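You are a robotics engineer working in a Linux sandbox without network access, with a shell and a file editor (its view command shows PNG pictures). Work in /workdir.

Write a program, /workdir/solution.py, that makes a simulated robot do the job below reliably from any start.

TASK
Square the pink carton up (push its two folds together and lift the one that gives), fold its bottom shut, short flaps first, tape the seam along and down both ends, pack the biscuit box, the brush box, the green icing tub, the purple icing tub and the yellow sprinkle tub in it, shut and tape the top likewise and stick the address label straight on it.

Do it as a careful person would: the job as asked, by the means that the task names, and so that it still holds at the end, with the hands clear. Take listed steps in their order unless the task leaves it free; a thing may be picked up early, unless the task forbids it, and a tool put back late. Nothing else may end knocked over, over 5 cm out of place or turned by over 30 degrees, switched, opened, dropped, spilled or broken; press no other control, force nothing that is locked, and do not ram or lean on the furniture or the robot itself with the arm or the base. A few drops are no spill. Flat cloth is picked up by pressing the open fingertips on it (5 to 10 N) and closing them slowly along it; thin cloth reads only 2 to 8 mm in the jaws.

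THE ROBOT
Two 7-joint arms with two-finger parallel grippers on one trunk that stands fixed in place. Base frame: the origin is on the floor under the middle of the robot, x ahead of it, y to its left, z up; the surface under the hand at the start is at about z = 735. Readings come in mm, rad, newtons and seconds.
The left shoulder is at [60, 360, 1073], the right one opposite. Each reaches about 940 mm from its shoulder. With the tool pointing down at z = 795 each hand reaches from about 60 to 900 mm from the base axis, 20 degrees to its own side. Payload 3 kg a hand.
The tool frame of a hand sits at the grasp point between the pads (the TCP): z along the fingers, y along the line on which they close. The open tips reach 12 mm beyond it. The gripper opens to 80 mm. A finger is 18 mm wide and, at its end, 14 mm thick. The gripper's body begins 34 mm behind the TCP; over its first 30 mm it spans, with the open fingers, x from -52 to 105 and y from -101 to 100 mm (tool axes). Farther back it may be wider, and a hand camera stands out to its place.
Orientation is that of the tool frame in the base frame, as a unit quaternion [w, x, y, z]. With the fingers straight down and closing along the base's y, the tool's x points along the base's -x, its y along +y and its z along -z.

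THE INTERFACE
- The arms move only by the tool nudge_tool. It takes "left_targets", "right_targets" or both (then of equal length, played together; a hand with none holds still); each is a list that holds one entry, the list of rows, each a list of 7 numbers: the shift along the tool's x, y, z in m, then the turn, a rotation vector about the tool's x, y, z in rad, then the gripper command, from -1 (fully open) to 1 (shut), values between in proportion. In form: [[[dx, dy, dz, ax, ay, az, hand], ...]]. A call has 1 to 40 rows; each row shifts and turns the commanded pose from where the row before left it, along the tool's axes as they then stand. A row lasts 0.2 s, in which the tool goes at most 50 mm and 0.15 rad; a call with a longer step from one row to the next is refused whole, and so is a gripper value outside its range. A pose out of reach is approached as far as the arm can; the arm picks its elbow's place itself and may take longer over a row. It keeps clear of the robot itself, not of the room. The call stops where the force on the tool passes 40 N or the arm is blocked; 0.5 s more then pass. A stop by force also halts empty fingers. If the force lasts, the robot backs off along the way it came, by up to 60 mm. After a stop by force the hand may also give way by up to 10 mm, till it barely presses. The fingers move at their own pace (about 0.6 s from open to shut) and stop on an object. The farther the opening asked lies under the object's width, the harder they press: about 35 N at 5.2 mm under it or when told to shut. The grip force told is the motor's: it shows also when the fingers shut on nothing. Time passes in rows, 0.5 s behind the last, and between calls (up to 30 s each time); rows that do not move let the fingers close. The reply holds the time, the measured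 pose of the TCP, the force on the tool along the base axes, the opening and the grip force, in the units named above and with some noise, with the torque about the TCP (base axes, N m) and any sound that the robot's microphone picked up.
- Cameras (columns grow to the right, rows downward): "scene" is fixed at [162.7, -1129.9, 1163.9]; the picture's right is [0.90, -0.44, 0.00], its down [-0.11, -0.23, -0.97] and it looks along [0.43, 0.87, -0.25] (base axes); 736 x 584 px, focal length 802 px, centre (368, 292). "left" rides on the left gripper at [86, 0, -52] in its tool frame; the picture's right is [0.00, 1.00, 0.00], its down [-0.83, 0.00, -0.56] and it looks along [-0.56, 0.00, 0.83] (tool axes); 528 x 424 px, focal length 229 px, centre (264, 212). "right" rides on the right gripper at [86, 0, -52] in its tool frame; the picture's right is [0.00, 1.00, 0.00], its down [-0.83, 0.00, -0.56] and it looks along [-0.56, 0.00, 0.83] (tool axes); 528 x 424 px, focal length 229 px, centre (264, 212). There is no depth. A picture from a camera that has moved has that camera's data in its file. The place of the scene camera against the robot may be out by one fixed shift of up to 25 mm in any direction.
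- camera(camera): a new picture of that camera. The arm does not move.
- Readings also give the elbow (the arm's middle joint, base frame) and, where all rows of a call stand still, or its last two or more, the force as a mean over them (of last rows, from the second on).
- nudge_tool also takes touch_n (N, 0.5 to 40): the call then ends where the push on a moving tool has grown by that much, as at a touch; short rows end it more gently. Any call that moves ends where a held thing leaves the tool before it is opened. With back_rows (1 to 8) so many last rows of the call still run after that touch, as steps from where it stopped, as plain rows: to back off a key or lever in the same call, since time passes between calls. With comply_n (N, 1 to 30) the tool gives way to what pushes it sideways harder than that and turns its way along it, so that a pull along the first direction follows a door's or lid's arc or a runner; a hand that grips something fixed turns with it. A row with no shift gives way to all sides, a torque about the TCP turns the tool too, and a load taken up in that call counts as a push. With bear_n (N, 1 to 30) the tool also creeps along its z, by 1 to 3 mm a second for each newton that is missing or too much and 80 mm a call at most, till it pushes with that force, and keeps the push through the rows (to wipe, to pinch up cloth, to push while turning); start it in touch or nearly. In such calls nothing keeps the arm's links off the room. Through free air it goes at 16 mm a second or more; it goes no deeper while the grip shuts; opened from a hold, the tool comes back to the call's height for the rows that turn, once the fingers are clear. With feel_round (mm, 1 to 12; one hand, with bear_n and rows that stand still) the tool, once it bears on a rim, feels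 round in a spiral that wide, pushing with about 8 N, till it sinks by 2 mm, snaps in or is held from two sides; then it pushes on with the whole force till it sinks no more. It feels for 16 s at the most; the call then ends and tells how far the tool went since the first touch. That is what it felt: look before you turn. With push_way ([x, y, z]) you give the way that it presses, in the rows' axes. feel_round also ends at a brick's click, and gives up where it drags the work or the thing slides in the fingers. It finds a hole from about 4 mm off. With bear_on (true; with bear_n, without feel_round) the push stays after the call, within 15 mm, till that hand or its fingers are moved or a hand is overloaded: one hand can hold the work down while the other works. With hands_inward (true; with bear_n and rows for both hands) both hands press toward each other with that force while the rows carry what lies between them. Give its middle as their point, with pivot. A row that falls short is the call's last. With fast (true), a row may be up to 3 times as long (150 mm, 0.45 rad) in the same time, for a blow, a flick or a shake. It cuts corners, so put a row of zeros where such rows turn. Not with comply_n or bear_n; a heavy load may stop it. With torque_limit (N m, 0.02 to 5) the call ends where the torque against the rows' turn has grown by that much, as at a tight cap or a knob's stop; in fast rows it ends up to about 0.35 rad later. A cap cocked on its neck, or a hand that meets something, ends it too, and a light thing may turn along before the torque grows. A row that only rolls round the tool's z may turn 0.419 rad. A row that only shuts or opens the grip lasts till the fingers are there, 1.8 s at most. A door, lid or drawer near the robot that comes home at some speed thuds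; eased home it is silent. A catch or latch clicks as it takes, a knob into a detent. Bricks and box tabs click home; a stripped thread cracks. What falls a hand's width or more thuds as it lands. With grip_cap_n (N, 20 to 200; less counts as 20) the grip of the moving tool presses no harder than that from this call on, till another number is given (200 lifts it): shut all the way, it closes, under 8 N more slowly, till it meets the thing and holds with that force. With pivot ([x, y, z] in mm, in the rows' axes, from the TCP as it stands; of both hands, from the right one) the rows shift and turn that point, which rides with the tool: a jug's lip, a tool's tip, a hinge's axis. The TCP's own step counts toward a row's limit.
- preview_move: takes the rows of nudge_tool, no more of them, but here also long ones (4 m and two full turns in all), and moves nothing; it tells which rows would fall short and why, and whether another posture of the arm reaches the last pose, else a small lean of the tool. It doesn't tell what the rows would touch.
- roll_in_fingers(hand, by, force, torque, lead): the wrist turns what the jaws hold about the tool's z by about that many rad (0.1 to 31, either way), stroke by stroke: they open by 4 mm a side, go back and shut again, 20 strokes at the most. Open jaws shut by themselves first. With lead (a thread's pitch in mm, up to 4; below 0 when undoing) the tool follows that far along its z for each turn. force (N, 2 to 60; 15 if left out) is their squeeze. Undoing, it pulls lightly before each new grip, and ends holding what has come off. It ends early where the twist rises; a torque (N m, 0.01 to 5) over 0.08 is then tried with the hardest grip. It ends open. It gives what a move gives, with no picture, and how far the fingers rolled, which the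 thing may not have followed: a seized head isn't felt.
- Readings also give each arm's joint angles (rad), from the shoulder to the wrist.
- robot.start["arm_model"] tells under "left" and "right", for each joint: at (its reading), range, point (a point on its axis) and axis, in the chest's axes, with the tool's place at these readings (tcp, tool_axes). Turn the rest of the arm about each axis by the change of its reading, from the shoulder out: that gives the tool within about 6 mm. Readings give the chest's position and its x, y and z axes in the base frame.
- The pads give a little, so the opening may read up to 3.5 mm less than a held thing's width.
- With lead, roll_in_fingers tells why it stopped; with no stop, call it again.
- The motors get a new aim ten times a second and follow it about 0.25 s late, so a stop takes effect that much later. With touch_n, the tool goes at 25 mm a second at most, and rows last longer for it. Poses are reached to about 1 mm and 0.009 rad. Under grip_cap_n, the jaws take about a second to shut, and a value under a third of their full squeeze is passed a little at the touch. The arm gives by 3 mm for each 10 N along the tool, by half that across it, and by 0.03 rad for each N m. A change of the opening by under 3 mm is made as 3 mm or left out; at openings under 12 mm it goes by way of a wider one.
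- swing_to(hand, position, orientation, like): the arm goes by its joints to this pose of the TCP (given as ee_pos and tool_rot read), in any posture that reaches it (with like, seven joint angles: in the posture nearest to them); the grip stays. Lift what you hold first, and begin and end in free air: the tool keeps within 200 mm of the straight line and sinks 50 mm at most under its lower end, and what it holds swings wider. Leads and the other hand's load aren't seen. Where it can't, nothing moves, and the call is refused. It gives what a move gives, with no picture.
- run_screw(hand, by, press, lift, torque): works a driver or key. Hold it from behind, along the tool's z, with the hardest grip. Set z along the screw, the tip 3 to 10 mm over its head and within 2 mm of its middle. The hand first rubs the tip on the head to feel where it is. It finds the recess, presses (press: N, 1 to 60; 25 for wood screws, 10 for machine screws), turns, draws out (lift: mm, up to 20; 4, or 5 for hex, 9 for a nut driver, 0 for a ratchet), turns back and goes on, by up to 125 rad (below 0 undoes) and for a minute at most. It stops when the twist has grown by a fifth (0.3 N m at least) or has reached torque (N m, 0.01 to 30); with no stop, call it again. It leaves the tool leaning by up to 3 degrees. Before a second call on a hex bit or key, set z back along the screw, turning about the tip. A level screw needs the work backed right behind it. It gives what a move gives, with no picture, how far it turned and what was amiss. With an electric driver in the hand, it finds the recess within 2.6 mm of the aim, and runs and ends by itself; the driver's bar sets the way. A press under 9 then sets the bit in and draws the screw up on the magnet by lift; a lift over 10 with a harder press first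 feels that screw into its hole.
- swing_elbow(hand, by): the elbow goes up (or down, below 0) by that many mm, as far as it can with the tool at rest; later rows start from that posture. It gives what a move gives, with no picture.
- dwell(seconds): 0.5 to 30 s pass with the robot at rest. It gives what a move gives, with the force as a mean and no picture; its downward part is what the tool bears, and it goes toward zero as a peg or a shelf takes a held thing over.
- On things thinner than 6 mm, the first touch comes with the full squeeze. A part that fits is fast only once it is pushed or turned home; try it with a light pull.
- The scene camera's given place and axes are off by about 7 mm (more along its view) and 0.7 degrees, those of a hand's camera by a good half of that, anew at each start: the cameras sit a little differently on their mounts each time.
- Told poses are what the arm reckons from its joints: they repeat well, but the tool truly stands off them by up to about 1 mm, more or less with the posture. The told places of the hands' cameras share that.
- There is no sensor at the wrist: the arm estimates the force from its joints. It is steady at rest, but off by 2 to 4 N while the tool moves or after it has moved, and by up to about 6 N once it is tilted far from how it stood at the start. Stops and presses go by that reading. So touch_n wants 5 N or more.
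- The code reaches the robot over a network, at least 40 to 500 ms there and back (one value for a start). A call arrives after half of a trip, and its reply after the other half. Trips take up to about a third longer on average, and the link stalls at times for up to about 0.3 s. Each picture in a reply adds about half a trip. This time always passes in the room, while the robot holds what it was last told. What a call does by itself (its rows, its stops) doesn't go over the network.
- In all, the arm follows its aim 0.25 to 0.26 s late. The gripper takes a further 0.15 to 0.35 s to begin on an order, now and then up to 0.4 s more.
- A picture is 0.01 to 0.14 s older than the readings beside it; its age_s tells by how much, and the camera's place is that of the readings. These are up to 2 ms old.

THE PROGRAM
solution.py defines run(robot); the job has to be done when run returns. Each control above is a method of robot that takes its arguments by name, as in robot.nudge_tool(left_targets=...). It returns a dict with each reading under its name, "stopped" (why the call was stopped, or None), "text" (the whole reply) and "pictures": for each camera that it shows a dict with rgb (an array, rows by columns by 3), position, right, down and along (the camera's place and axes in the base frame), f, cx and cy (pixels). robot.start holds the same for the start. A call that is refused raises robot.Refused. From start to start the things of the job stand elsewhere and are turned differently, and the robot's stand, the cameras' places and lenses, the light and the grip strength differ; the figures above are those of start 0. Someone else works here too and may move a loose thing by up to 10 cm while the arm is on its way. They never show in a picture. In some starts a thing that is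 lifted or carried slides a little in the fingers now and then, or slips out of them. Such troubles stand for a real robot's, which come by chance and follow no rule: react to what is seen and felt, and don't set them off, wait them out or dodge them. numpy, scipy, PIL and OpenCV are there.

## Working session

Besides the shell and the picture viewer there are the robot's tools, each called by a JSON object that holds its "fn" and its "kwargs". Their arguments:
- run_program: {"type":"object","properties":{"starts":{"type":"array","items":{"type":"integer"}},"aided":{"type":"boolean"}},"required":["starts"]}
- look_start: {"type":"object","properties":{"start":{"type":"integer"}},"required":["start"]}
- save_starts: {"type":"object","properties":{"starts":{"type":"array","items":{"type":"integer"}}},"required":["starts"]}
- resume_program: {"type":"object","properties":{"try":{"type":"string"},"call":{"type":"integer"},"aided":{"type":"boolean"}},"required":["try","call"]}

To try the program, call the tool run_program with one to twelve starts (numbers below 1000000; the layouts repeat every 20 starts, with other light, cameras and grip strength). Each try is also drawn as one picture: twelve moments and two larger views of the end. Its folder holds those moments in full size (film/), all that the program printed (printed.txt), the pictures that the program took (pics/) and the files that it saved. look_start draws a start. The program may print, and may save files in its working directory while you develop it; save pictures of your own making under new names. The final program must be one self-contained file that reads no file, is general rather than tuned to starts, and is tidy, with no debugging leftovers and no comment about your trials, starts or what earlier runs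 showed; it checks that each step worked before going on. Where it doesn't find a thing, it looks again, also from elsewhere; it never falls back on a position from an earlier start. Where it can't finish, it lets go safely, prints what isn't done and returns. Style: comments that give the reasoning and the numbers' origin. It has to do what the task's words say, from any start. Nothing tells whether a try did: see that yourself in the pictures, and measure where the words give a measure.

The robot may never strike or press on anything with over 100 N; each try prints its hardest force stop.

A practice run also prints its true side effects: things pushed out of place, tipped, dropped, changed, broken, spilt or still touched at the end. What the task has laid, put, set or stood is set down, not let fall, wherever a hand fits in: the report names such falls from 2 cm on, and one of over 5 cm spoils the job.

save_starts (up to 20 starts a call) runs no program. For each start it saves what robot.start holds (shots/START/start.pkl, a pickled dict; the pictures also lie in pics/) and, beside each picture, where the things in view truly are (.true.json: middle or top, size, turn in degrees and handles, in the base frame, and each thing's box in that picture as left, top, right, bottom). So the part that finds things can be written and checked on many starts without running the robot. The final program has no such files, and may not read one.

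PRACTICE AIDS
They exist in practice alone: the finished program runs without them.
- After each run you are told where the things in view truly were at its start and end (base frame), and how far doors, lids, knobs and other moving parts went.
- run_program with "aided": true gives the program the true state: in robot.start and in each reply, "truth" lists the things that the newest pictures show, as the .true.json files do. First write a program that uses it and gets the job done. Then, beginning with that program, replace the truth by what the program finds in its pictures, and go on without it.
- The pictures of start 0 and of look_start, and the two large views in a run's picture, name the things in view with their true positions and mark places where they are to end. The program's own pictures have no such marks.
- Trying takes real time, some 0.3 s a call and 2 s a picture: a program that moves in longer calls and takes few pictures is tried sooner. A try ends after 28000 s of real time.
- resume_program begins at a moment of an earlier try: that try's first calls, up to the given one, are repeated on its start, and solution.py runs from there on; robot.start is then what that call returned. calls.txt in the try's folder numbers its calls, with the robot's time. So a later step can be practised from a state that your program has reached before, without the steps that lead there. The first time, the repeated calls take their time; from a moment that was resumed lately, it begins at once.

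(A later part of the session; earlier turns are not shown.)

```bash
cd /workdir; cat src/c_things.py src/d_eyes.py src/e_stand.py src/f_flaps.py
```

```text
# ---------------------------------------------------------------- the things' shapes

TABLE = 735                      # height of the work top
LENGTH, WIDTH, WALL = 210, 150, 101      # the carton between its creases
FLAP, CARD = 75, 3
END = LENGTH / 2 + CARD          # from the carton's middle to the outside of an end wall
SIDES = ('left', 'right', 'far', 'near')   # the standing carton's flaps, as the robot sees them
# Length, width, height and colour of the goods, in the order of packing.
GOODS = {'green icing tub': (48, 48, 36, 'green'), 'purple icing tub': (48, 48, 36, 'purple'),
         'yellow sprinkle tub': (48, 48, 36, 'yellow'), 'biscuit box': (105, 52, 34, 'cream'),
         'brush box': (140, 34, 20, 'blue')}
LABEL_LENGTH, LABEL_WIDTH, FEEDER_TOP = 114, 76, TABLE + 75
TIP = 12.4                       # a fingertip's reach beyond the TCP; it is 18 wide


class Tube:
    """The carton lying on its front wall, flat or opened to the angle `theta`.

    `fold` is the middle of its left fold, `u` points to the right one and `v` toward the top flaps.
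    """

    def __init__(self, x, y, yaw, theta):
        self.fold, self.yaw, self.theta = vec(x, y, TABLE), yaw, theta
        self.u = vec(cosd(yaw), sind(yaw), 0)
        self.v = np.cross(Z, self.u)

    def numbers(self):
        return vec(*self.fold[:2], self.yaw, self.theta)

    def blocks(self):
        reach = LENGTH + WIDTH * cosd(self.theta)
        return [(*(self.fold + reach / 2 * self.u)[:2], self.yaw, max(reach, LENGTH) / 2 + CARD, WALL / 2 + FLAP,
                 TABLE + 2 * CARD + WIDTH * sind(self.theta), 0)]


class Box:
    """The standing carton.

    `rim` is the middle between the upper long creases, `s` points along the seam to the left and `f`
    across it, away from the robot. `skew` is how far the end walls are turned from square, and `flaps`
    tells how far each upper flap is folded in (0 upright, 90 shut), by the way it lies from the middle.
    """

    def __init__(self, x, y, yaw, upright, skew=0.0, flaps=(0, 0, 0, 0)):
        self.upright, self.skew, self.flaps = upright, skew, dict(zip(SIDES, flaps))
        self.rim = vec(x, y, TABLE + WALL + (CARD if upright else FLAP + 0.5))
        self.yaw = wrap(yaw - 90, 180) + 90
        self.s = vec(cosd(self.yaw), sind(self.yaw), 0)
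        self.f = np.cross(self.s, Z)
        self.top = self.rim + CARD * Z

    def numbers(self):
        return vec(*self.rim[:2], self.yaw, self.skew, *self.flaps.values())

    def foot(self, height):
        return vec(*self.rim[:2], TABLE + height)

    def blocks(self):
        def out(*sides):
            return max(CARD, *(-FLAP * sind(self.flaps[side]) for side in sides))

        top = self.rim[2] + max(CARD, *(FLAP * cosd(self.flaps[side]) + CARD for side in SIDES))
        return [(*self.rim[:2], self.yaw, LENGTH / 2 + out('left', 'right'), WIDTH / 2 + CARD, top, 0),
                (*self.rim[:2], self.yaw, END, WIDTH / 2 + out('far', 'near'), top, 0)]


def tip_pose(point, R, edge):
    """The pose that puts a fingertip's edge (+1: the one on the camera's side) on a point."""
    return point - R @ vec(9 * edge, 0, TIP), R


def leaning(out, lean):
    """Fingers down, the hand leaning by this much toward `out`, with its camera on that side."""
    return frame(-Z * cosd(lean) - out * sind(lean), out)


# ---------------------------------------------------------------- finding things

# How far the cameras may sit off their told places (mm, degrees), as the maker gives it.
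MOUNT_DOUBT = {'scene': vec(12, 12, 12, 0.7, 0.7, 0.7), **dict.fromkeys(HANDS, vec(3, 3, 3, 0.35, 0.35, 0.35))}
FINGER_BALLS = ((6, 5, 11), (8, -5, 12), (13, -15, 13), (20, -25, 14), (26, -33, 14))      # outward, z, radius


def look(b, *cameras, loads=True):
    """New views; the arms are blanked out in them, and with `loads` what the hands hold."""
    views = []
    for camera in cameras or CAMERAS:
        picture, balls = b.call('camera', camera=camera)['pictures'][camera], []
        for hand, arm in b.arms.items():
            (p, R), half = b.pose(hand), b.get(hand, 'grip_width') / 2
            balls += [[*(p + R @ vec(0, side * (half + y), z)), r] for side in (1, -1) for y, z, r in FINGER_BALLS]
            whole = arm.balls(b.get(hand, 'joint angles'))
            balls += [*whole[:Arm.FINGERS]] * (hand != camera) + [*whole[Arm.LOAD:]] * loads
        views.append(View(camera, picture, b.mounts[camera], np.array(balls), b.casts.get(camera)))
        b.casts[camera] = views[-1].cast
    return views


def best_fit(views, shape, guesses, doubt, least):
    """The numbers that explain most of the outline, from the guesses in turn; None if under `least` of it is met."""
    best, most = None, 0
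    for guess in guesses:
        numbers, share, count = fit(views, shape, guess, doubt, 20)
        if share > least and count > 15 and share ** 2 * count > most:
            best, most = numbers, share ** 2 * count
            if share > 0.75:
                break
    return best


def find_carton(b, views):
    """Fits the carton, lying or standing, beginning with how it is thought to be. Returns False if it is not seen."""
    if b.box:
        shape, guess = box_shape(b.box.upright), b.box.numbers()
        free = guess[4:] < 85                          # shut flaps do not show in the outline
        doubt, spans = np.r_[30, 30, 10, 1.5, np.where(free, 15, 0.1)], np.r_[75, 75, 15, 0, 60 * free]
    else:
        shape, guess = tube_shape, b.tube and b.tube.numbers()
        doubt, spans = vec(30, 30, 10, 20), vec(75, 75, 15, 45)

    def guesses():
        if guess is not None:
            yield guess
            yield grope(views, shape, guess, spans * (np.arange(len(spans)) < 3))
            yield grope(views, shape, guess, spans)
        if not b.box:
            for x, y, yaw in search(views, 'pink', TABLE + 6, LENGTH + WIDTH, WALL + 2 * FLAP, np.arange(-180, 0, 5), 1):
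                yield vec(x - 180 * cosd(yaw), y - 180 * sind(yaw), yaw, 2)

    # Before the cameras' mounts are known, the views disagree by several pixels.
    numbers = best_fit(views, shape, guesses(), doubt, 0.5 if b.lessons else 0.25)
    if numbers is None:
        return False
    if 0 < b.lessons < 7 and len(views) == 3 and (b.box or numbers[3] > 80):
        # The opened carton has depth, so the first looks at it tell more of the mounts than the flat one did.
        numbers = fit(views, shape, numbers, doubt, 7, {camera: 0.3 * MOUNT_DOUBT[camera] for camera in CAMERAS})[0]
        b.lessons += 1
    if b.box:
        b.box = Box(*numbers[:3], b.box.upright, numbers[3], numbers[4:])
    else:
        b.tube = Tube(*numbers[:3], max(numbers[3], 2))
    b.blocks['carton'] = (b.box or b.tube).blocks()
    return True


def see_carton(b, *cameras):
    """The carton as it is now. Where it is not as it was thought to be, it may still be moving: then look once more."""
    for _ in range(4):
        before = (b.box or b.tube).numbers()
        if not find_carton(b, look(b, *cameras)):
            raise Trouble('the carton is not seen')
        if np.hypot(*((b.box or b.tube).numbers() - before)[:2]) < 10:
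            break
    return b.box or b.tube


def sought(name):
    """A loose thing's shape, then the colour, height, length and width of the patch by which it is first found."""
    if name == 'tape gun':
        return gun_shape, 'red', TABLE + 43, 128, 24
    if name == 'label':
        return label_shape(FEEDER_TOP), 'white', FEEDER_TOP, LABEL_LENGTH, LABEL_WIDTH
    length, width, height, colour = GOODS[name]
    return goods_shape(name), colour, TABLE + height, length, width


def note(b, name, place):
    def block(ahead, aside, *size):
        return *(place[:2] + rot(Z, place[2])[:2, :2] @ vec(ahead, aside)), place[2], *size

    b.places[name] = place
    if name == 'tape gun':                             # handle, roll and head
        b.blocks[name] = [block(10, 0, 70, 14, TABLE + 45, 5), block(133, 27, 53, 53, TABLE + 58, 53),
                          block(215, -15, 33, 30, TABLE + 58, 10)]
    elif name == 'label':                              # with its feeder
        b.blocks[name] = [block(14, 0, 71, 60, FEEDER_TOP, 0)]
    else:
        length, width, height, _ = GOODS[name]
        b.blocks[name] = [block(0, 0, length / 2, width / 2, TABLE + height, width / 2 * (length == width))]


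def find(b, name, views):
    """Fits a loose thing, where it was or else wherever its colour shows. Gun and label point away from the robot."""
    shape, colour, height, length, width = sought(name)

    def scaled(numbers, eye):
        # From near by, a few millimetres of doubt in the camera's height make some percent of the size.
        return {colour: [solid + (solid - vec(*numbers[:2], 0)) * vec(1, 1, 0) * numbers[3] / 100 for solid in solids]
                for colour, solids in shape(numbers[:3], eye).items()}

    def guesses(views):
        if name in b.places:
            yield np.r_[b.places[name], 0]
        for place in search(views, colour, height, length, width, np.arange(-90, 90, 8) if length > width else [0]):
            yield np.r_[place, 0]

    # Pale patches abound, so they have to fit better. What other things hide from most views has to fit well in one.
    attempts = [(views, 0.62 if colour in ('cream', 'white') else 0.45)] + [([view], 0.8) for view in views[:0:-1]]
    for some, least in attempts:
        if (numbers := best_fit(some, scaled, guesses(some), vec(30, 30, 20, 1.5), least)) is not None:
            note(b, name, numbers[:3])
            return True
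    return False


def close_in(b, hand, name, way_for):
    """Comes down by all but the last pose of the thing's way, looking from each. Returns the way as it is then."""
    for stage in range(len(way_for(b.places[name])) - 1):
        for _ in range(3):
            before = b.places[name]
            b.move(hand, way_for(before)[stage], step=30)
            if not find(b, name, look(b, hand)):
                raise Trouble(f'the {name} is not seen')
            off = np.hypot(*(b.places[name] - before)[:2])
            if off > 20:
                raise Trouble(f'the {name} has been moved')
            if off < 6:
                break
    return way_for(b.places[name])


def see_held(b, hand, *cameras):
    """How far the held thing has slid between the pads, as `slid` takes it."""
    name, place, grip = b.held[hand]
    views, (p, R) = look(b, *cameras, loads=False), b.pose(hand)

    def shape(slide, eye):
        q, Q = slid(grip, slide)
        return {colour: [(solid - q) @ Q @ R.T + p for solid in solids]
                for colour, solids in sought(name)[0](place, eye).items()}

    slide = best_fit(views, shape, [np.zeros(3), vec(0, 0, 8), vec(0, 0, -8)], vec(5, 3, 5), 0.45)
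    return np.zeros(3) if slide is None else slide


def viewpoints(b):
    """Both hands' poses for looking the work over; the first two are turned so that errors of the mounts show."""
    x, y = b.blocks['carton'][0][:2] if 'carton' in b.blocks else (HOME['left'][0][0], 0)
    lift = 0 if b.lessons == 0 else 70
    for ahead, aside, z, turn in ((-20, 190, 1040, 70), (90, 190, 1010, -35), (130, 250, 1100, 0), (-60, 380, 1100, 30)):
        yield {hand: [(vec(np.clip(x + ahead, 430, 730), np.clip(y + side * aside, -430, 400), z + lift),
                       rot(Z, -side * turn) @ DOWN)] for hand, side in zip(HANDS, (1, -1))}


def learn_mounts(b, views):
    """Finds how the cameras really sit, from the one flat carton that all the views have to agree on."""
    numbers, share, _ = fit(views, tube_shape, b.tube.numbers() * vec(1, 1, 1, 0) + vec(0, 0, 0, 2), vec(30, 30, 10, 0.01),
                            20, MOUNT_DOUBT)
    if share < 0.72:
        b.mounts = {camera: np.zeros(6) for camera in CAMERAS}
        raise Trouble('the pictures of the carton do not agree')
    b.tube, b.lessons = Tube(*numbers), 1
    b.edge = (b.tube.fold + 180 * b.tube.u)[0] - 150       # the work top reaches at least as near as the flat carton


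def survey(b):
    """Finds the carton and all that stands about it, from as many places as that takes."""
    b.home()
    views = look(b)
    missing = ['carton', *(name for name in (*GOODS, 'tape gun', 'label') if name not in b.packed)]
    if find_carton(b, views):
        missing.remove('carton')
    for k, ways in enumerate([*viewpoints(b), None]):
        if b.lessons or k >= 2:
            if 'carton' in missing and find_carton(b, views):
                missing.remove('carton')
            if not b.lessons and 'carton' not in missing:
                learn_mounts(b, views)
            missing = [name for name in missing if name == 'carton' or not find(b, name, views)]
        if not missing or not ways:
            break
        b.ready(ways)
        views += look(b, *HANDS)
    # A thing that is only hidden now is looked at anyway before it is taken.
    if unseen := [name for name in missing if name not in b.places]:
        raise Trouble('not found: ' + ', '.join(unseen))


# ---------------------------------------------------------------- squaring the carton up

BENT = 134                       # the wall creases spring back by some 44 degrees, so they go that far past square


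def square_ways(tube):
    """Both hands' poses that open the lying tube and bend it past square, by stages.

    The left fingers stop the left fold. The pad of the right hand's outer finger sits in the right fold and
    leads it on its arc. From square on, its press holds the tube on the table, and the left hand makes way.
    """
    u, start = tube.u, tube.theta
    hand = rot(tube.v, 4) @ frame(-Z, -tube.v)             # 4 degrees keep the inner finger just off the top wall

    def place(theta, along, up):
        # The tube slides right as it opens, so that it stays within the room that it took when flat.
        return tube.fold + (along + min(140 * (cosd(start) - cosd(theta)), 80 * cosd(start))) * u + up * Z

    def stop(theta, gap):
        # From 57 degrees on the wall meets the back of the hand, 39 mm ahead of the fingers and 64 mm above the fold.
        along = min(-CARD * sind(theta), (64 * cosd(theta) - CARD) / sind(theta) - 39)
        return tip_pose(place(theta, along - gap, 2.7), leaning(-u, 3), -1)

    def lead(theta, gap, press):
        # Only a push on the upper layer opens the flat carton, so the fingertip begins 1.5 mm above the hinge.
        up = CARD + 0.5 + WIDTH * sind(theta) + np.interp(theta, (20, 45), (1.5, 0)) - press
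        return place(theta, LENGTH + WIDTH * cosd(theta) + gap, up) - hand @ vec(0, -40, TIP), hand

    def squeezed(theta):
        # The arms give about 1 mm for each newton of squeeze between them, and 1 mm for 3 N of press.
        overlap = np.interp(theta, (6, 25, 45), (9, 7, 4))
        return stop(theta, -overlap), lead(theta, -overlap, np.interp(theta, (45, 85), (0, 5)))

    rising = np.r_[start + np.arange(0, 6, 2), np.linspace(start + 8, 93, 12)] if start < 80 else [start, max(start, 93)]
    over = np.linspace(rising[-1], BENT, 7)
    held, aside = lead(rising[-1], -2, 5), shifted(stop(87, 60), 200 * Z)
    stages = {'down': [[shifted(pose, rise * Z) for pose in (stop(start, 10), lead(start, 9, 0))] for rise in (170, 50, 0)],
              'raise': [squeezed(a) for a in rising],
              'leave': [(shifted(stop(rising[-1], 12), 60 * Z), held), (aside, held)],
              'bend': [(aside, lead(a, -1, np.interp(a, (100, BENT), (5, 1.5)))) for a in over],
              'ease': [(aside, lead(a, 0, 1.5)) for a in (*over[-2:0:-1], 91)],
              'away': [(aside, lead(91, 0, -8)), (aside, lead(91, 10, -90))]}
    return {name: paired(moments) for name, moments in stages.items()}


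def outline(corners):
    """Small balls along the sides of a polygon."""
    return np.array([[*(p + (q - p) * k), 3] for p, q in zip(corners, np.roll(corners, 1, 0)) for k in np.arange(0, 1, 0.05)])


def room_for(b, flat):
    """The least gap that the squaring hands, and the flat carton itself, leave to the things about."""
    stages = square_ways(flat)
    hands = np.vstack([hand_balls([stages['down'][hand][-1], *stages['raise'][hand][::3]], opening)
                       for hand, opening in zip(HANDS, (50, 80))])
    card = outline([flat.fold + 10 * Z + i * flat.u + j * flat.v for i, j in ((0, 126), (0, -126), (360, -126), (360, 126))])
    return min(gap_to_blocks(hands, b.clutter()), gap_to_blocks(card, b.clutter()) + 8)


def make_room(b, flat):
    """Slides the flat carton a little under two fingertips where the hands would not fit beside its folds; tells if it did."""
    def moved(dx, dy, turn):
        x, y, _ = flat.fold + 180 * flat.u + vec(dx, dy, 0) - 180 * rot(Z, turn) @ flat.u
        return Tube(x, y, flat.yaw + turn, flat.theta)

    if flat.theta > 8 or room_for(b, flat) > 6:
        return False
    moves = [vec(dx, dy, turn) for dx in (0, -20, -35, -50) for dy in range(-45, 46, 15) for turn in (0, -6, 6, -12, 12)]
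    goal = moved(*max(moves, key=lambda m: min(room_for(b, moved(*m)), 12) - np.linalg.norm(m * vec(1, 1, 2)) / 15))
    if room_for(b, goal) < room_for(b, flat) + 3:
        return False
    start, end = ((tube.fold + 180 * tube.u + (6 + TIP) * Z, frame(-Z, -tube.v)) for tube in (flat, goal))
    hand = 'left' if start[0][1] > 0 else 'right'
    b.ready({hand: [shifted(start, 200 * Z), start, end]}, 80)
    b.drag(hand, start, end)
    b.tube = goal
    b.home()
    see_carton(b)
    return True


def open_tube(b):
    for _ in range(3):                                     # the fingertips may slip on the card
        if not make_room(b, b.tube):
            break
    b.jaws('left', 50, still=0)
    b.jaws('right', 80, still=0)
    b.ready(joined(square_ways(b.tube)))
    for stage in (1, 2):
        before, tube = b.tube, see_carton(b)
        if np.linalg.norm(tube.fold - before.fold) > 20:
            raise Trouble('the carton has been moved')
        stages = square_ways(tube)
        if b.go(part(stages['down'], 1, stage + 1), **({'step': 5, 'touch_n': 10} if stage == 2 else {})):
            raise Trouble('a hand meets something beside the carton')
    b.tube = Tube(*(tube.fold + 80 * cosd(tube.theta) * tube.u)[:2], tube.yaw, 89)
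    for name, step in (('raise', 6), ('leave', 30), ('bend', 8), ('ease', 10), ('away', 30)):
        b.go(stages[name], step=step, still=3)
        if name == 'bend':
            b.dwell(4)                                     # a crease takes its set only with time


def square_up(b):
    if b.tube.theta < 83 or b.tube.theta > 95:
        open_tube(b)
    if not 83 <= see_carton(b).theta <= 95:
        raise Trouble('the carton does not stay square')


# ---------------------------------------------------------------- folding flaps
# Card springs back by some 50 degrees at a flap's crease, so each flap is bent that far past where it is to stay.

def on_flap(crease, out, angle, radius, lean, edge=-1, off=0):
    """A fingertip's edge on a flap that is folded in by `angle`, `radius` from its crease and `off` above it."""
    point = crease - out * (radius * sind(angle) - off * cosd(angle)) + Z * (radius * cosd(angle) + off * sind(angle))
    return tip_pose(point, leaning(out, lean), edge)


def raising(crease, out, lean, angle):
    """The side of the fingers meets the edge of a flap that stands at `angle` and brings it upright."""
    def at(a, off):
        return tip_pose(crease - out * (FLAP * sind(a) - off) + Z * (FLAP * cosd(a) - 12), leaning(out, lean), -1)

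    return [at(angle, 16), *(at(a, 1) for a in np.linspace(angle, 0, 5)[:4])]


def from_above(hand, way, rise, out=np.zeros(3)):
    """The way with two poses put before it: one to swing to, clear of the other hand, and one right above it."""
    aside = Y * (60 if hand == 'left' else -60)
    return [shifted(way[0], Z * rise + out + aside), shifted(way[0], Z * rise), *way]


def long_sides(box):
    """Hand, flap, crease and way out for the long flaps.

    Each hand stands 38 mm to its own side, so that the arms pass each other. Its open fingers (47 mm to
    either side) still straddle the middle, so the two pushes do not spin the carton.
    """
    return [(hand, flap, box.rim + side * (WIDTH / 2 * box.f + 38 * box.s), side * box.f)
            for hand, flap, side in zip(HANDS, SIDES[2:], (1, -1))]


def short_sides(box):
    """The same for the short flaps, which hinge 3.5 mm lower."""
    return [(hand, hand, box.rim + out * LENGTH / 2 - 3.5 * Z, out) for hand, out in zip(HANDS, (box.s, -box.s))]


def begin(b, ways_for, jaws):
    """Brings the hands to the flaps, after a last look from above them. Returns the ways for the carton as seen."""
    b.ready(ways_for(b.box), jaws)
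    before = b.box
    if np.linalg.norm(see_carton(b).rim - before.rim) > 30:
        raise Trouble('the carton has been moved')
    ways = ways_for(b.box)
    b.go(part(ways, 1, 3), step=15)
    return ways


def splay(b, sides):
    """Bends two flaps out of the way. For packing they go farther, and are held there so that they stay low."""
    most, flaps = 118 if b.box.upright else 100, [flap for _, flap, _, _ in sides(b.box)]

    def ways_for(box):
        return {hand: from_above(hand, [on_flap(crease, out, a, 60, 12, 1) for a in
                                        (max(1.3 * box.flaps[flap], 0) + 8, *np.linspace(-10, -most, 10))], 60, 50 * out)
                for hand, flap, crease, out in sides(box)}

    if max(b.box.flaps[flap] for flap in flaps) < 65 - most:
        return
    ways = begin(b, ways_for, 80 if sides is long_sides else 0)
    b.box.flaps.update(dict.fromkeys(flaps, 49 - most))
    b.go(part(ways, 3), step=10)
    if b.box.upright:
        b.dwell(3)
    b.go({hand: [*way[:5:-1], shifted(way[6], 130 * Z)] for hand, way in ways.items()}, step=20)
    box = see_carton(b)
    if max(box.flaps[flap] for flap in flaps) > 65 - most:
        raise Trouble('a flap does not stay out of the way')


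def fold_short(b):
    def ways_for(box):
        ways = {}
        for hand, flap, crease, out in short_sides(box):
            way = raising(crease, out, 12, min(box.flaps[flap] - 4, 0))
            way += [on_flap(crease, out, a, r, 12, -1, 1) for a, r in ((0, 70), (15, 69), (30, 67), (45, 64), (60, 61), (77, 58))]
            # Past level, the tip's other edge takes over nearer the crease, and the hand comes upright to clear the rim.
            way += [on_flap(crease, out, a, r, lean, 1) for a, r, lean in
                    ((90, 40, 12), (105, 39, 10), (120, 39, 7), (132, 39, 4), (142, 40, 2), (151, 40, 0), (159, 39.5, 0))]
            ways[hand] = from_above(hand, way, 60)
        return ways

    ways = begin(b, ways_for, 50)
    b.go(part(ways, 3, 11), step=6)
    b.box.flaps.update({flap: max(b.box.flaps[flap], 45) for flap in HANDS})
    ways = ways_for(see_carton(b))                         # raising the flaps may have slid the light carton
    b.box.flaps.update(dict.fromkeys(HANDS, 92))
    b.go(part(ways, 11), step=6)
    b.dwell(8)
    b.go({hand: [*way[-2:-8:-1], shifted(way[-7], 120 * Z)] for hand, way in ways.items()}, step=10)


def fold_long(b):
    """Presses the long flaps down on the short ones. They come up again to about 40 degrees till they are taped."""
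    def ways_for(box):
        ways = {}
        for hand, flap, crease, out in long_sides(box):
            way = raising(crease, out, 0, min(box.flaps[flap] - 4, 0))
            way += [on_flap(crease, out, a, r, lean, -1, 2) for a, r, lean in
                    ((10, 56, 2), (20, 54, 5), (35, 50, 9), (50, 46, 13), (65, 42, 16), (74, 40, 16))]
            ways[hand] = from_above(hand, way + [on_flap(crease, out, 92, 25, 18, 1, 2)], 110)
        return ways

    ways = begin(b, ways_for, 80)
    b.go(part(ways, 3, 7), step=6)
    # The folds take a few newtons; much more means that a short flap stands proud and a long one jams on its edge.
    touched = b.go(part(ways, 7), step=5, touch_n=16)
    if touched and max(np.linalg.norm(b.aim[hand][0] - way[-1][0]) for hand, way in ways.items()) > 6:
        b.box.flaps.update(far=0, near=0)
        b.go({hand: [way[7], shifted(way[7], 120 * Z)] for hand, way in ways.items()}, step=10)
        raise Trouble('a long flap jams on a short one')
    b.dwell(8)
    b.box.flaps.update(far=40, near=40)
    b.go({hand: [*way[12:9:-1], shifted(way[10], 120 * Z)] for hand, way in ways.items()}, step=10)


def folded(box):
    return min(box.flaps['left'], box.flaps['right']) > 80 and min(box.flaps['far'], box.flaps['near']) > 24


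def shut(b):
    if folded(b.box):
        return
    splay(b, long_sides)                                   # upright, they would stand in the way of the hands' bodies
    fold_short(b)
    fold_long(b)
    b.home()
    if not folded(see_carton(b)):
        raise Trouble('the flaps do not stay folded')


def open_out(b):
    splay(b, long_sides)
    splay(b, short_sides)
```

```bash
cd /workdir; cat src/g_carry.py src/h_tape.py
```

```text
# ---------------------------------------------------------------- moving the carton

def footprint(box):
    return outline([box.foot(15) + END * i * box.s + 78 * j * box.f for i, j in ((1, 1), (1, -1), (-1, -1), (-1, 1))])


def work_place(b, upright):
    """Square to the robot, near where both arms work best, with room for the hands in all that is still to come."""
    peeling = hand_balls(peel_way(b.places['label'])[1:3], 50)

    def merit(box):
        hands = clasp(box.foot(76), 90, 0, 14)
        if not upright:
            hands += clasp(box.top - 75 * Z, 90, 180, 14) + clasp(box.foot(146) + 37 * box.f, 90, 30, 14)
        room = min(gap_to_blocks(footprint(box), b.clutter()) - 10, gap_to_blocks(hand_balls(hands, 80), b.clutter()),
                   gap_to_blocks(taping_balls(box), b.blocks['label']), gap_to_blocks(peeling, box.blocks()) if upright else 15)
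        return min(room, 15) - np.hypot(box.rim[0] - 510, 1.5 * (box.rim[1] + 45)) / 15

    return max((Box(x, y, 90, upright, 0, [90] * 4) for x in range(440, 640, 10) for y in range(-95, 6, 10) if x > b.edge + 80),
               key=merit)


def clasp(middle, yaw, roll, gap, pitch=7):
    """Both hands with their fingertips flat on the end walls, `gap` off them; at roll 0 the cameras are up.

    Only the tips' flat ends have grip on card, so the hands slope by no more than 7 degrees while they hold.
    """
    s, pitch = vec(cosd(yaw), sind(yaw), 0), pitch * cosd(roll)
    poses = []
    for out in (s, -s):
        up = rot(s, roll) @ Z
        R = frame(-out * cosd(pitch) - up * sind(pitch), up)
        poses.append((middle + out * (END + gap + 9 * sind(abs(pitch))) - R[:, 2] * TIP, R))
    return poses


def roll_ways(start, end):
    """Clasps the carton, lifts it, rolls it and sets it down; start and end are (middle, yaw, roll) of the clasp."""
    def at(place, rise, gap, pitch=7):
        return clasp(place[0] + rise * Z, *place[1:], gap, pitch)

    # 5 mm of overlap a side presses with some 15 N; at 965 mm the corners swing clear of the goods.
    rolling = [[a + (b - a) * k for a, b in zip(start, end)] for k in np.linspace(0, 1, 11)]
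    stages = {'near': [at(start, 190, 50, 25), at(start, 0, 14)], 'press': [at(start, 0, -5), at(start, 15, -5)],
              'roll': [at(place, 965 - place[0][2], -5) for place in rolling] + [at(end, 12, -5)],
              'set': [at(end, 0, -5), at(end, 0, 14)], 'away': [at(end, 210, 50, 25)]}
    return {name: paired(moments) for name, moments in stages.items()}


def roll_carton(b, choices_for, goal, opening):
    """Takes the carton to the goal by the best of the ways that `choices_for` makes for it as it is seen."""
    def merit(stages):
        room = min(gap_to_blocks(hand_balls(way, opening), b.clutter()) for way in joined(stages).values())
        return min(b.score(joined(stages)), 0.15) + min(room, 15) / 100

    choices = choices_for(b.box or b.tube)
    best = max(range(len(choices)), key=lambda k: merit(choices[k]))
    b.ready(joined(choices[best]), opening)
    stages = choices_for(see_carton(b))[best]
    b.go(stages['near'], step=30, turn=0.12)
    b.go(stages['press'], step=5)
    try:
        b.go(stages['roll'], step=25, turn=0.12)
    except Trouble:                                        # it is not left in the air: back the way it came
        ways = joined(stages)
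        reached = min(range(2, 16), key=lambda k: steps_between(b.aim['left'], ways['left'][k], 1, 0.005))
        b.go({hand: way[max(reached - 1, 2):0:-1] for hand, way in ways.items()}, step=10, turn=0.08)
        raise
    b.box = Box(*goal.numbers()[:3], goal.upright)
    b.go(stages['set'], step=4)
    b.go(stages['away'], step=35, turn=0.12)
    see_carton(b)


def upend(b):
    """Stands the squared tube bottom up.

    The clasp is high and 20 mm toward the bottom flaps, which keeps the hands above the goods at both ends.
    """
    def choice(tube, up, roll):
        start = tube.fold + (LENGTH / 2 + (up - CARD) * cosd(tube.theta)) * tube.u - 20 * tube.v + up * Z
        end = goal.foot(FLAP + WALL / 2 + 21) + (up - CARD - WIDTH / 2) * goal.f
        return roll_ways((start, tube.yaw + 180, roll), (end, goal.yaw, roll + 90))

    def choices_for(tube):
        return [choice(tube, up, roll) for up in (115, 127) for roll in (-90, -60, -45, -30, -135, -180)]

    if not b.box:
        goal = work_place(b, False)
        roll_carton(b, choices_for, goal, 20)


def turn_over(b):
    def choices_for(box):
        return [roll_ways((box.top - 75 * Z, box.yaw, -180), (goal.foot(76), goal.yaw, 0))]

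    if not b.box.upright:
        goal = work_place(b, True)
        roll_carton(b, choices_for, goal, 80)


def shove(b, goal):
    """Slides the open carton to the goal, with two fingers against a wall from inside; they also square it to the robot."""
    for axis, half in (('f', WIDTH / 2), ('s', LENGTH / 2)):
        def to_go(box):
            return (goal.rim - box.rim) @ getattr(box, axis) * getattr(box, axis)

        def way_for(box):
            out = unit(to_go(box))
            R = frame(-Z, -rot(Z, goal.yaw - box.yaw) @ out)
            start = box.rim - 11 * Z + (half - 9) * out
            end = start + to_go(box) - 8 * out
            return [(p, R) for p in (start - 12 * out + 120 * Z, start - 12 * out, end + 8 * out, end, end + 120 * Z)]

        if np.linalg.norm(to_go(b.box)) > 12:
            hand = max(HANDS, key=lambda hand: b.score({hand: way_for(b.box)}, alone=True))
            b.park(other(hand))
            b.ready({hand: way_for(b.box)}, 80)
            way = way_for(see_carton(b))
            b.move(hand, *way[:2], step=20)
            b.box.rim = b.box.rim + to_go(b.box)
            b.move(hand, *way[2:4], step=8)
            b.move(hand, way[4])
            see_carton(b)


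# ---------------------------------------------------------------- taping
# The gun's axes: origin in the middle of the handle, x toward the roller, y toward the blade's side.

GUN_GRIP, GUN_ROLLER, HANDLE_WIDTH = vec(55, 0, 0), vec(235.7, -30.1, 0), 22
GUN_TO_TOOL = rot(Y, -17) @ DOWN       # held near the roll, to spare the grip; the lean keeps the hand's body off it
GUN_BALLS = np.array([[*((vec(x, y, 0) - GUN_GRIP) @ GUN_TO_TOOL), r]
                      for x, y, r in ((-45, 0, 22), (-5, 0, 22), (133, 27, 58), (215, -15, 40))])
NEAR, TOP, FAR = 4, 10, 76             # how far the handle leads on the right end wall, the top and the left end wall


def gun_way(place):
    axes = rot(Z, place[2])
    pose = vec(*place[:2], TABLE + 29) + axes @ GUN_GRIP, axes @ GUN_TO_TOOL
    return [shifted(pose, Z * rise) for rise in (250, 120, 55, 0)]


def take_gun(b):
    b.ready({'right': gun_way(b.places['tape gun'])}, 50)
    way = close_in(b, 'right', 'tape gun', lambda place: gun_way(place)[1:])
    b.move('right', way[1], shifted(way[2], 30 * Z), step=15)
    if b.move('right', way[2], step=5, still=2, touch_n=10):
        raise Trouble('the fingers meet something beside the handle')
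    b.take('right', 'tape gun', HANDLE_WIDTH, GUN_BALLS)
    if b.gun_place is None:
        b.gun_place = b.places['tape gun']
    b.shift('right', 20 * Z, step=4)
    b.shift('right', 230 * Z, step=25)


def gun_slide(b):
    if not b.grips('right', HANDLE_WIDTH):
        b.let_go('right', 50)
        raise Trouble('the tape gun has slipped out of the hand')
    return see_held(b, 'right', 'scene', 'left')


def put_gun_back(b):
    place = b.gun_place
    b.park('left')
    b.ready({'right': gun_way(place)})
    slide = gun_slide(b)
    way = [slid(pose, slide) for pose in gun_way(place)]
    b.move('right', way[1], shifted(way[3], 30 * Z), step=20)
    b.move('right', shifted(way[3], 2 * Z), step=3, still=2, touch_n=12)
    b.let_go('right', 50)
    note(b, 'tape gun', place)
    b.gun_place = None
    b.move('right', way[1], step=10)
    b.move('right', way[0])


def rolling(box, along, up, lean, pry=0):
    """The hand's pose with the roller's middle at this place from the top's middle; the handle leads by `lean`.

    With `pry` the hand is turned on by that much about its grip. The gun then twists in the jaws, which makes a
    soft spring: a straight push of the stiff arm would shove the light carton away.
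    """
    x, y = -box.s * sind(lean) - Z * cosd(lean), Z * sind(lean) - box.s * cosd(lean)
    axes = np.column_stack([x, y, np.cross(x, y)])
    return box.top + box.s * along + Z * up + axes @ (GUN_GRIP - GUN_ROLLER), axes @ rot(Z, -pry) @ GUN_TO_TOOL


def taping_balls(box):
    """The hand and the gun where they come lowest, at the left end wall."""
    way = [rolling(box, *place) for place in ((115, -50, FAR), (117, -48, 55), (160, -48, 45))]
    return np.vstack([hand_balls(way, HANDLE_WIDTH), *(np.c_[p + GUN_BALLS[:, :3] @ R.T, GUN_BALLS[:, 3]] for p, R in way)])


class Strip:
    """One strip of tape: up the right end wall, along the seam and down the left end wall.

    The roller's radius is 13 mm, so it touches the top at up = 13 and the end walls at along = 121.
    Tape is heard to rip off the roll once it sticks, and to snap when the blade cuts it.
    """

    COURSE = ((-170, 130, 0), (-150, -50, NEAR), (-118, -50, NEAR, 6), (-118, -10, NEAR, 16), (-118, 20, NEAR),
              (-95, 20, TOP), (10, 13, TOP), (100, 13, TOP), (98, 15, FAR), (125, 0, FAR), (115, -50, FAR),
              (117, -48, 36), (160, -48, 45), (160, 45, 35))           # in the rough, for choosing postures

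    def __init__(self, b):
        self.b, self.slide, self.place = b, np.zeros(3), vec(*self.COURSE[0], 0)

    def course(self, start=0, stop=None):
        return [slid(rolling(self.b.box, *place), self.slide) for place in self.COURSE[start:stop]]

    def go(self, *places, **how):
        """Moves through the places (along, up, lean, pry), turning about the roller on the way."""
        way = []
        for place in places:
            place, last = np.r_[place, 0][:4], self.place
            n = int(np.abs(place - last)[2:].max() / 4) + 1
            way += [slid(rolling(self.b.box, *(last + (place - last) * k / n)), self.slide) for k in range(1, n + 1)]
            self.place = place
        self.b.move('right', *way, **how)

    def press(self, along, up, most):
        """Presses the roller on in steps of 1.5 mm till the tape takes."""
        self.b.heard.clear()
        for _ in range(int(most / 1.5)):
            self.go(self.place + 1.5 * vec(along, up, 0, 0), step=1.5, still=2)
            if self.b.heard['rip']:
                break

    def hold_flaps(self):
        """The left fingers straddle the seam and press both flaps down, with some 10 N, then lean out of the gun's way.

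        Steep flaps stand as far apart as the fingers. So the hand comes down rolled and off the middle, to get
        the near finger behind its flap first, and then swerves to do the same for the far one.
        """
        def way_for(box):
            off = max(51 - FLAP * sind(min(box.flaps['far'], box.flaps['near']) - 2), 0)
            return [tip_pose(box.top + 82 * box.s + across * box.f + up * Z, rot(box.s, roll) @ leaning(box.s, lean), 1)
                    for across, up, roll, lean in ((0, 173, 0, 10), (-off, 100, -18, 10), (-off, 66, -18, 10),
                                                   (off, 55, -18, 10), (off / 2, 38, 0, 10), (0, 23, 0, 10),
                                                   (0, -5, 0, 10), (0, -7, 0, 30), (0, -7, 0, 58))]

        b = self.b
        b.ready({'left': way_for(b.box) + way_for(b.box)[-1:] * 6, 'right': self.course(0, 1) * 9 + self.course(1, 7)},
                80, stay=('right',))
        box = see_carton(b, 'scene', 'left')
        way = way_for(box)
        b.move('left', way[1])
        b.move('left', *way[2:7], step=5, turn=0.08, still=2)
        b.move('left', *way[7:], turn=0.08)
        # Seen from the side, flaps that still stand show against the hand behind them.
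        scene, = look(b, 'scene')
        above = box.top + grid(np.arange(10, 81, 10), (-45, 45), 35) @ rot(Z, box.yaw).T
        if sample(scene.mask('pink'), scene.project(above)[0]).mean() > 0.4:
            b.move('left', *way[7:5:-1], way[1], step=10, turn=0.08)
            raise Trouble('a flap has slipped past the fingers')
        box.flaps.update(far=90, near=90)
        b.jaws('left', 56)

    def up_right_wall(self):
        self.go((-170, 130, 0), (-150, -50, NEAR), step=20)
        self.slide = gun_slide(self.b)
        self.go((-150, -50, NEAR), (-126, -50, NEAR), step=5, still=3)
        for pry in (1, 2, 3, 4, 6):
            self.go((-121, -50, NEAR, pry), step=3, turn=0.03, still=2)
        for up, pry in ((-40, 7), (-30, 8), (-20, 8.5), (-10, 9)):
            self.go((-121, up, NEAR, pry), step=3, still=2)
        self.go((-123, -10, NEAR), (-126, -8, NEAR), (-124, 20, NEAR), step=4, turn=0.08, still=3)

    def along_seam(self):
        b = self.b
        find_carton(b, look(b, 'scene', 'left'))           # the roller may have pushed it along
        self.go((-100, 20, TOP), step=4, turn=0.08, still=3)
        self.press(0, -1, 12)
        level = self.place[1] - 1
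        for along in (-70, -40, 10):
            self.go((along, level, TOP), step=5, still=3)
        b.shift('left', 30 * Z + 20 * b.box.s, step=5)     # by now the tape holds the flaps down
        b.shift('left', 100 * Z + 150 * b.box.s + 100 * X, step=30)
        b.park('left')
        for along in (50, 100):
            self.go((along, level, TOP), step=5, still=3)
        self.go((100, 22, TOP), (98, 24, FAR), step=14, still=3)

    def down_left_wall(self):
        """The left hand bears on the far flap meanwhile, so that the roller has something to press against."""
        b = self.b
        find_carton(b, look(b, 'scene', 'left'))
        box = b.box
        bearing = tip_pose(box.top + 62 * box.f - 10 * box.s - 10 * Z, leaning(box.f * cosd(20) + box.s * sind(20), 20), 1)
        way = [shifted(bearing, 110 * Z + 40 * box.f), shifted(bearing, 25 * Z), bearing]
        b.ready({'left': way + [bearing] * 4 + way[:1], 'right': self.course(8, 9) * 3 + self.course(9, 13) + self.course(12, 13)},
                80, stay=('right',))
        b.move('left', way[1], step=15)
        b.move('left', bearing, step=3, still=2)
        find_carton(b, look(b, 'scene', 'left'))
        self.go((120, 22, FAR), (130, 6, FAR), (130, -7, FAR), step=3, still=3)
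        self.press(-1, 0, 18)
        wall = self.place[0]
        for up in (-18, -28, -38, -48):
            self.go((self.place[0] - 0.5, up, FAR), step=3, still=3)
        self.cut(wall - 3)
        self.go((135, -48, 45), (160, -48, 45), step=8, still=3)
        b.move('left', way[0], step=15)
        b.park('left')
        self.go((160, 45, 35), (100, 80, 25), (-190, 130, 0), step=20)

    def cut(self, along):
        """Rocks the gun back about its roller till the blade meets the tape."""
        self.b.heard.clear()
        for lean in (70, 60, 50, 45, 42, 39, 36, 33, 30, 27, 24):
            self.go((along, -48, lean), step=8, still=3)
            if self.b.heard['snap']:
                break

    def lay(self):
        self.b.park('left')
        self.b.ready({'right': self.course()}, alone=True)
        self.hold_flaps()
        self.up_right_wall()
        self.along_seam()
        self.down_left_wall()


def taped(b):
    """Whether tape is seen all along the seam and down both end walls. Glare may hide it from one of the cameras."""
    b.home()
    views = look(b)
    if not find_carton(b, views):
        raise Trouble('the carton is not seen')
    box, (scene, left, right) = b.box, views
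    seam, down = box.top + np.arange(-100, 101, 5)[:, None] * box.s, box.top - np.arange(5, 35, 3)[:, None] * Z
    return all(max(view.share('orange', points)[1] for view in facing) > 0.7 for points, facing in
               ((seam, views), (down - END * box.s, (scene, right)), (down + END * box.s, (left,))))


def seal(b):
    if 'right' in b.held:
        put_gun_back(b)
    if b.box.flaps['far'] > 85 and taped(b):
        return
    take_gun(b)
    Strip(b).lay()
    put_gun_back(b)
    if not taped(b):
        raise Trouble('the tape does not run along the seam and down both ends')
```

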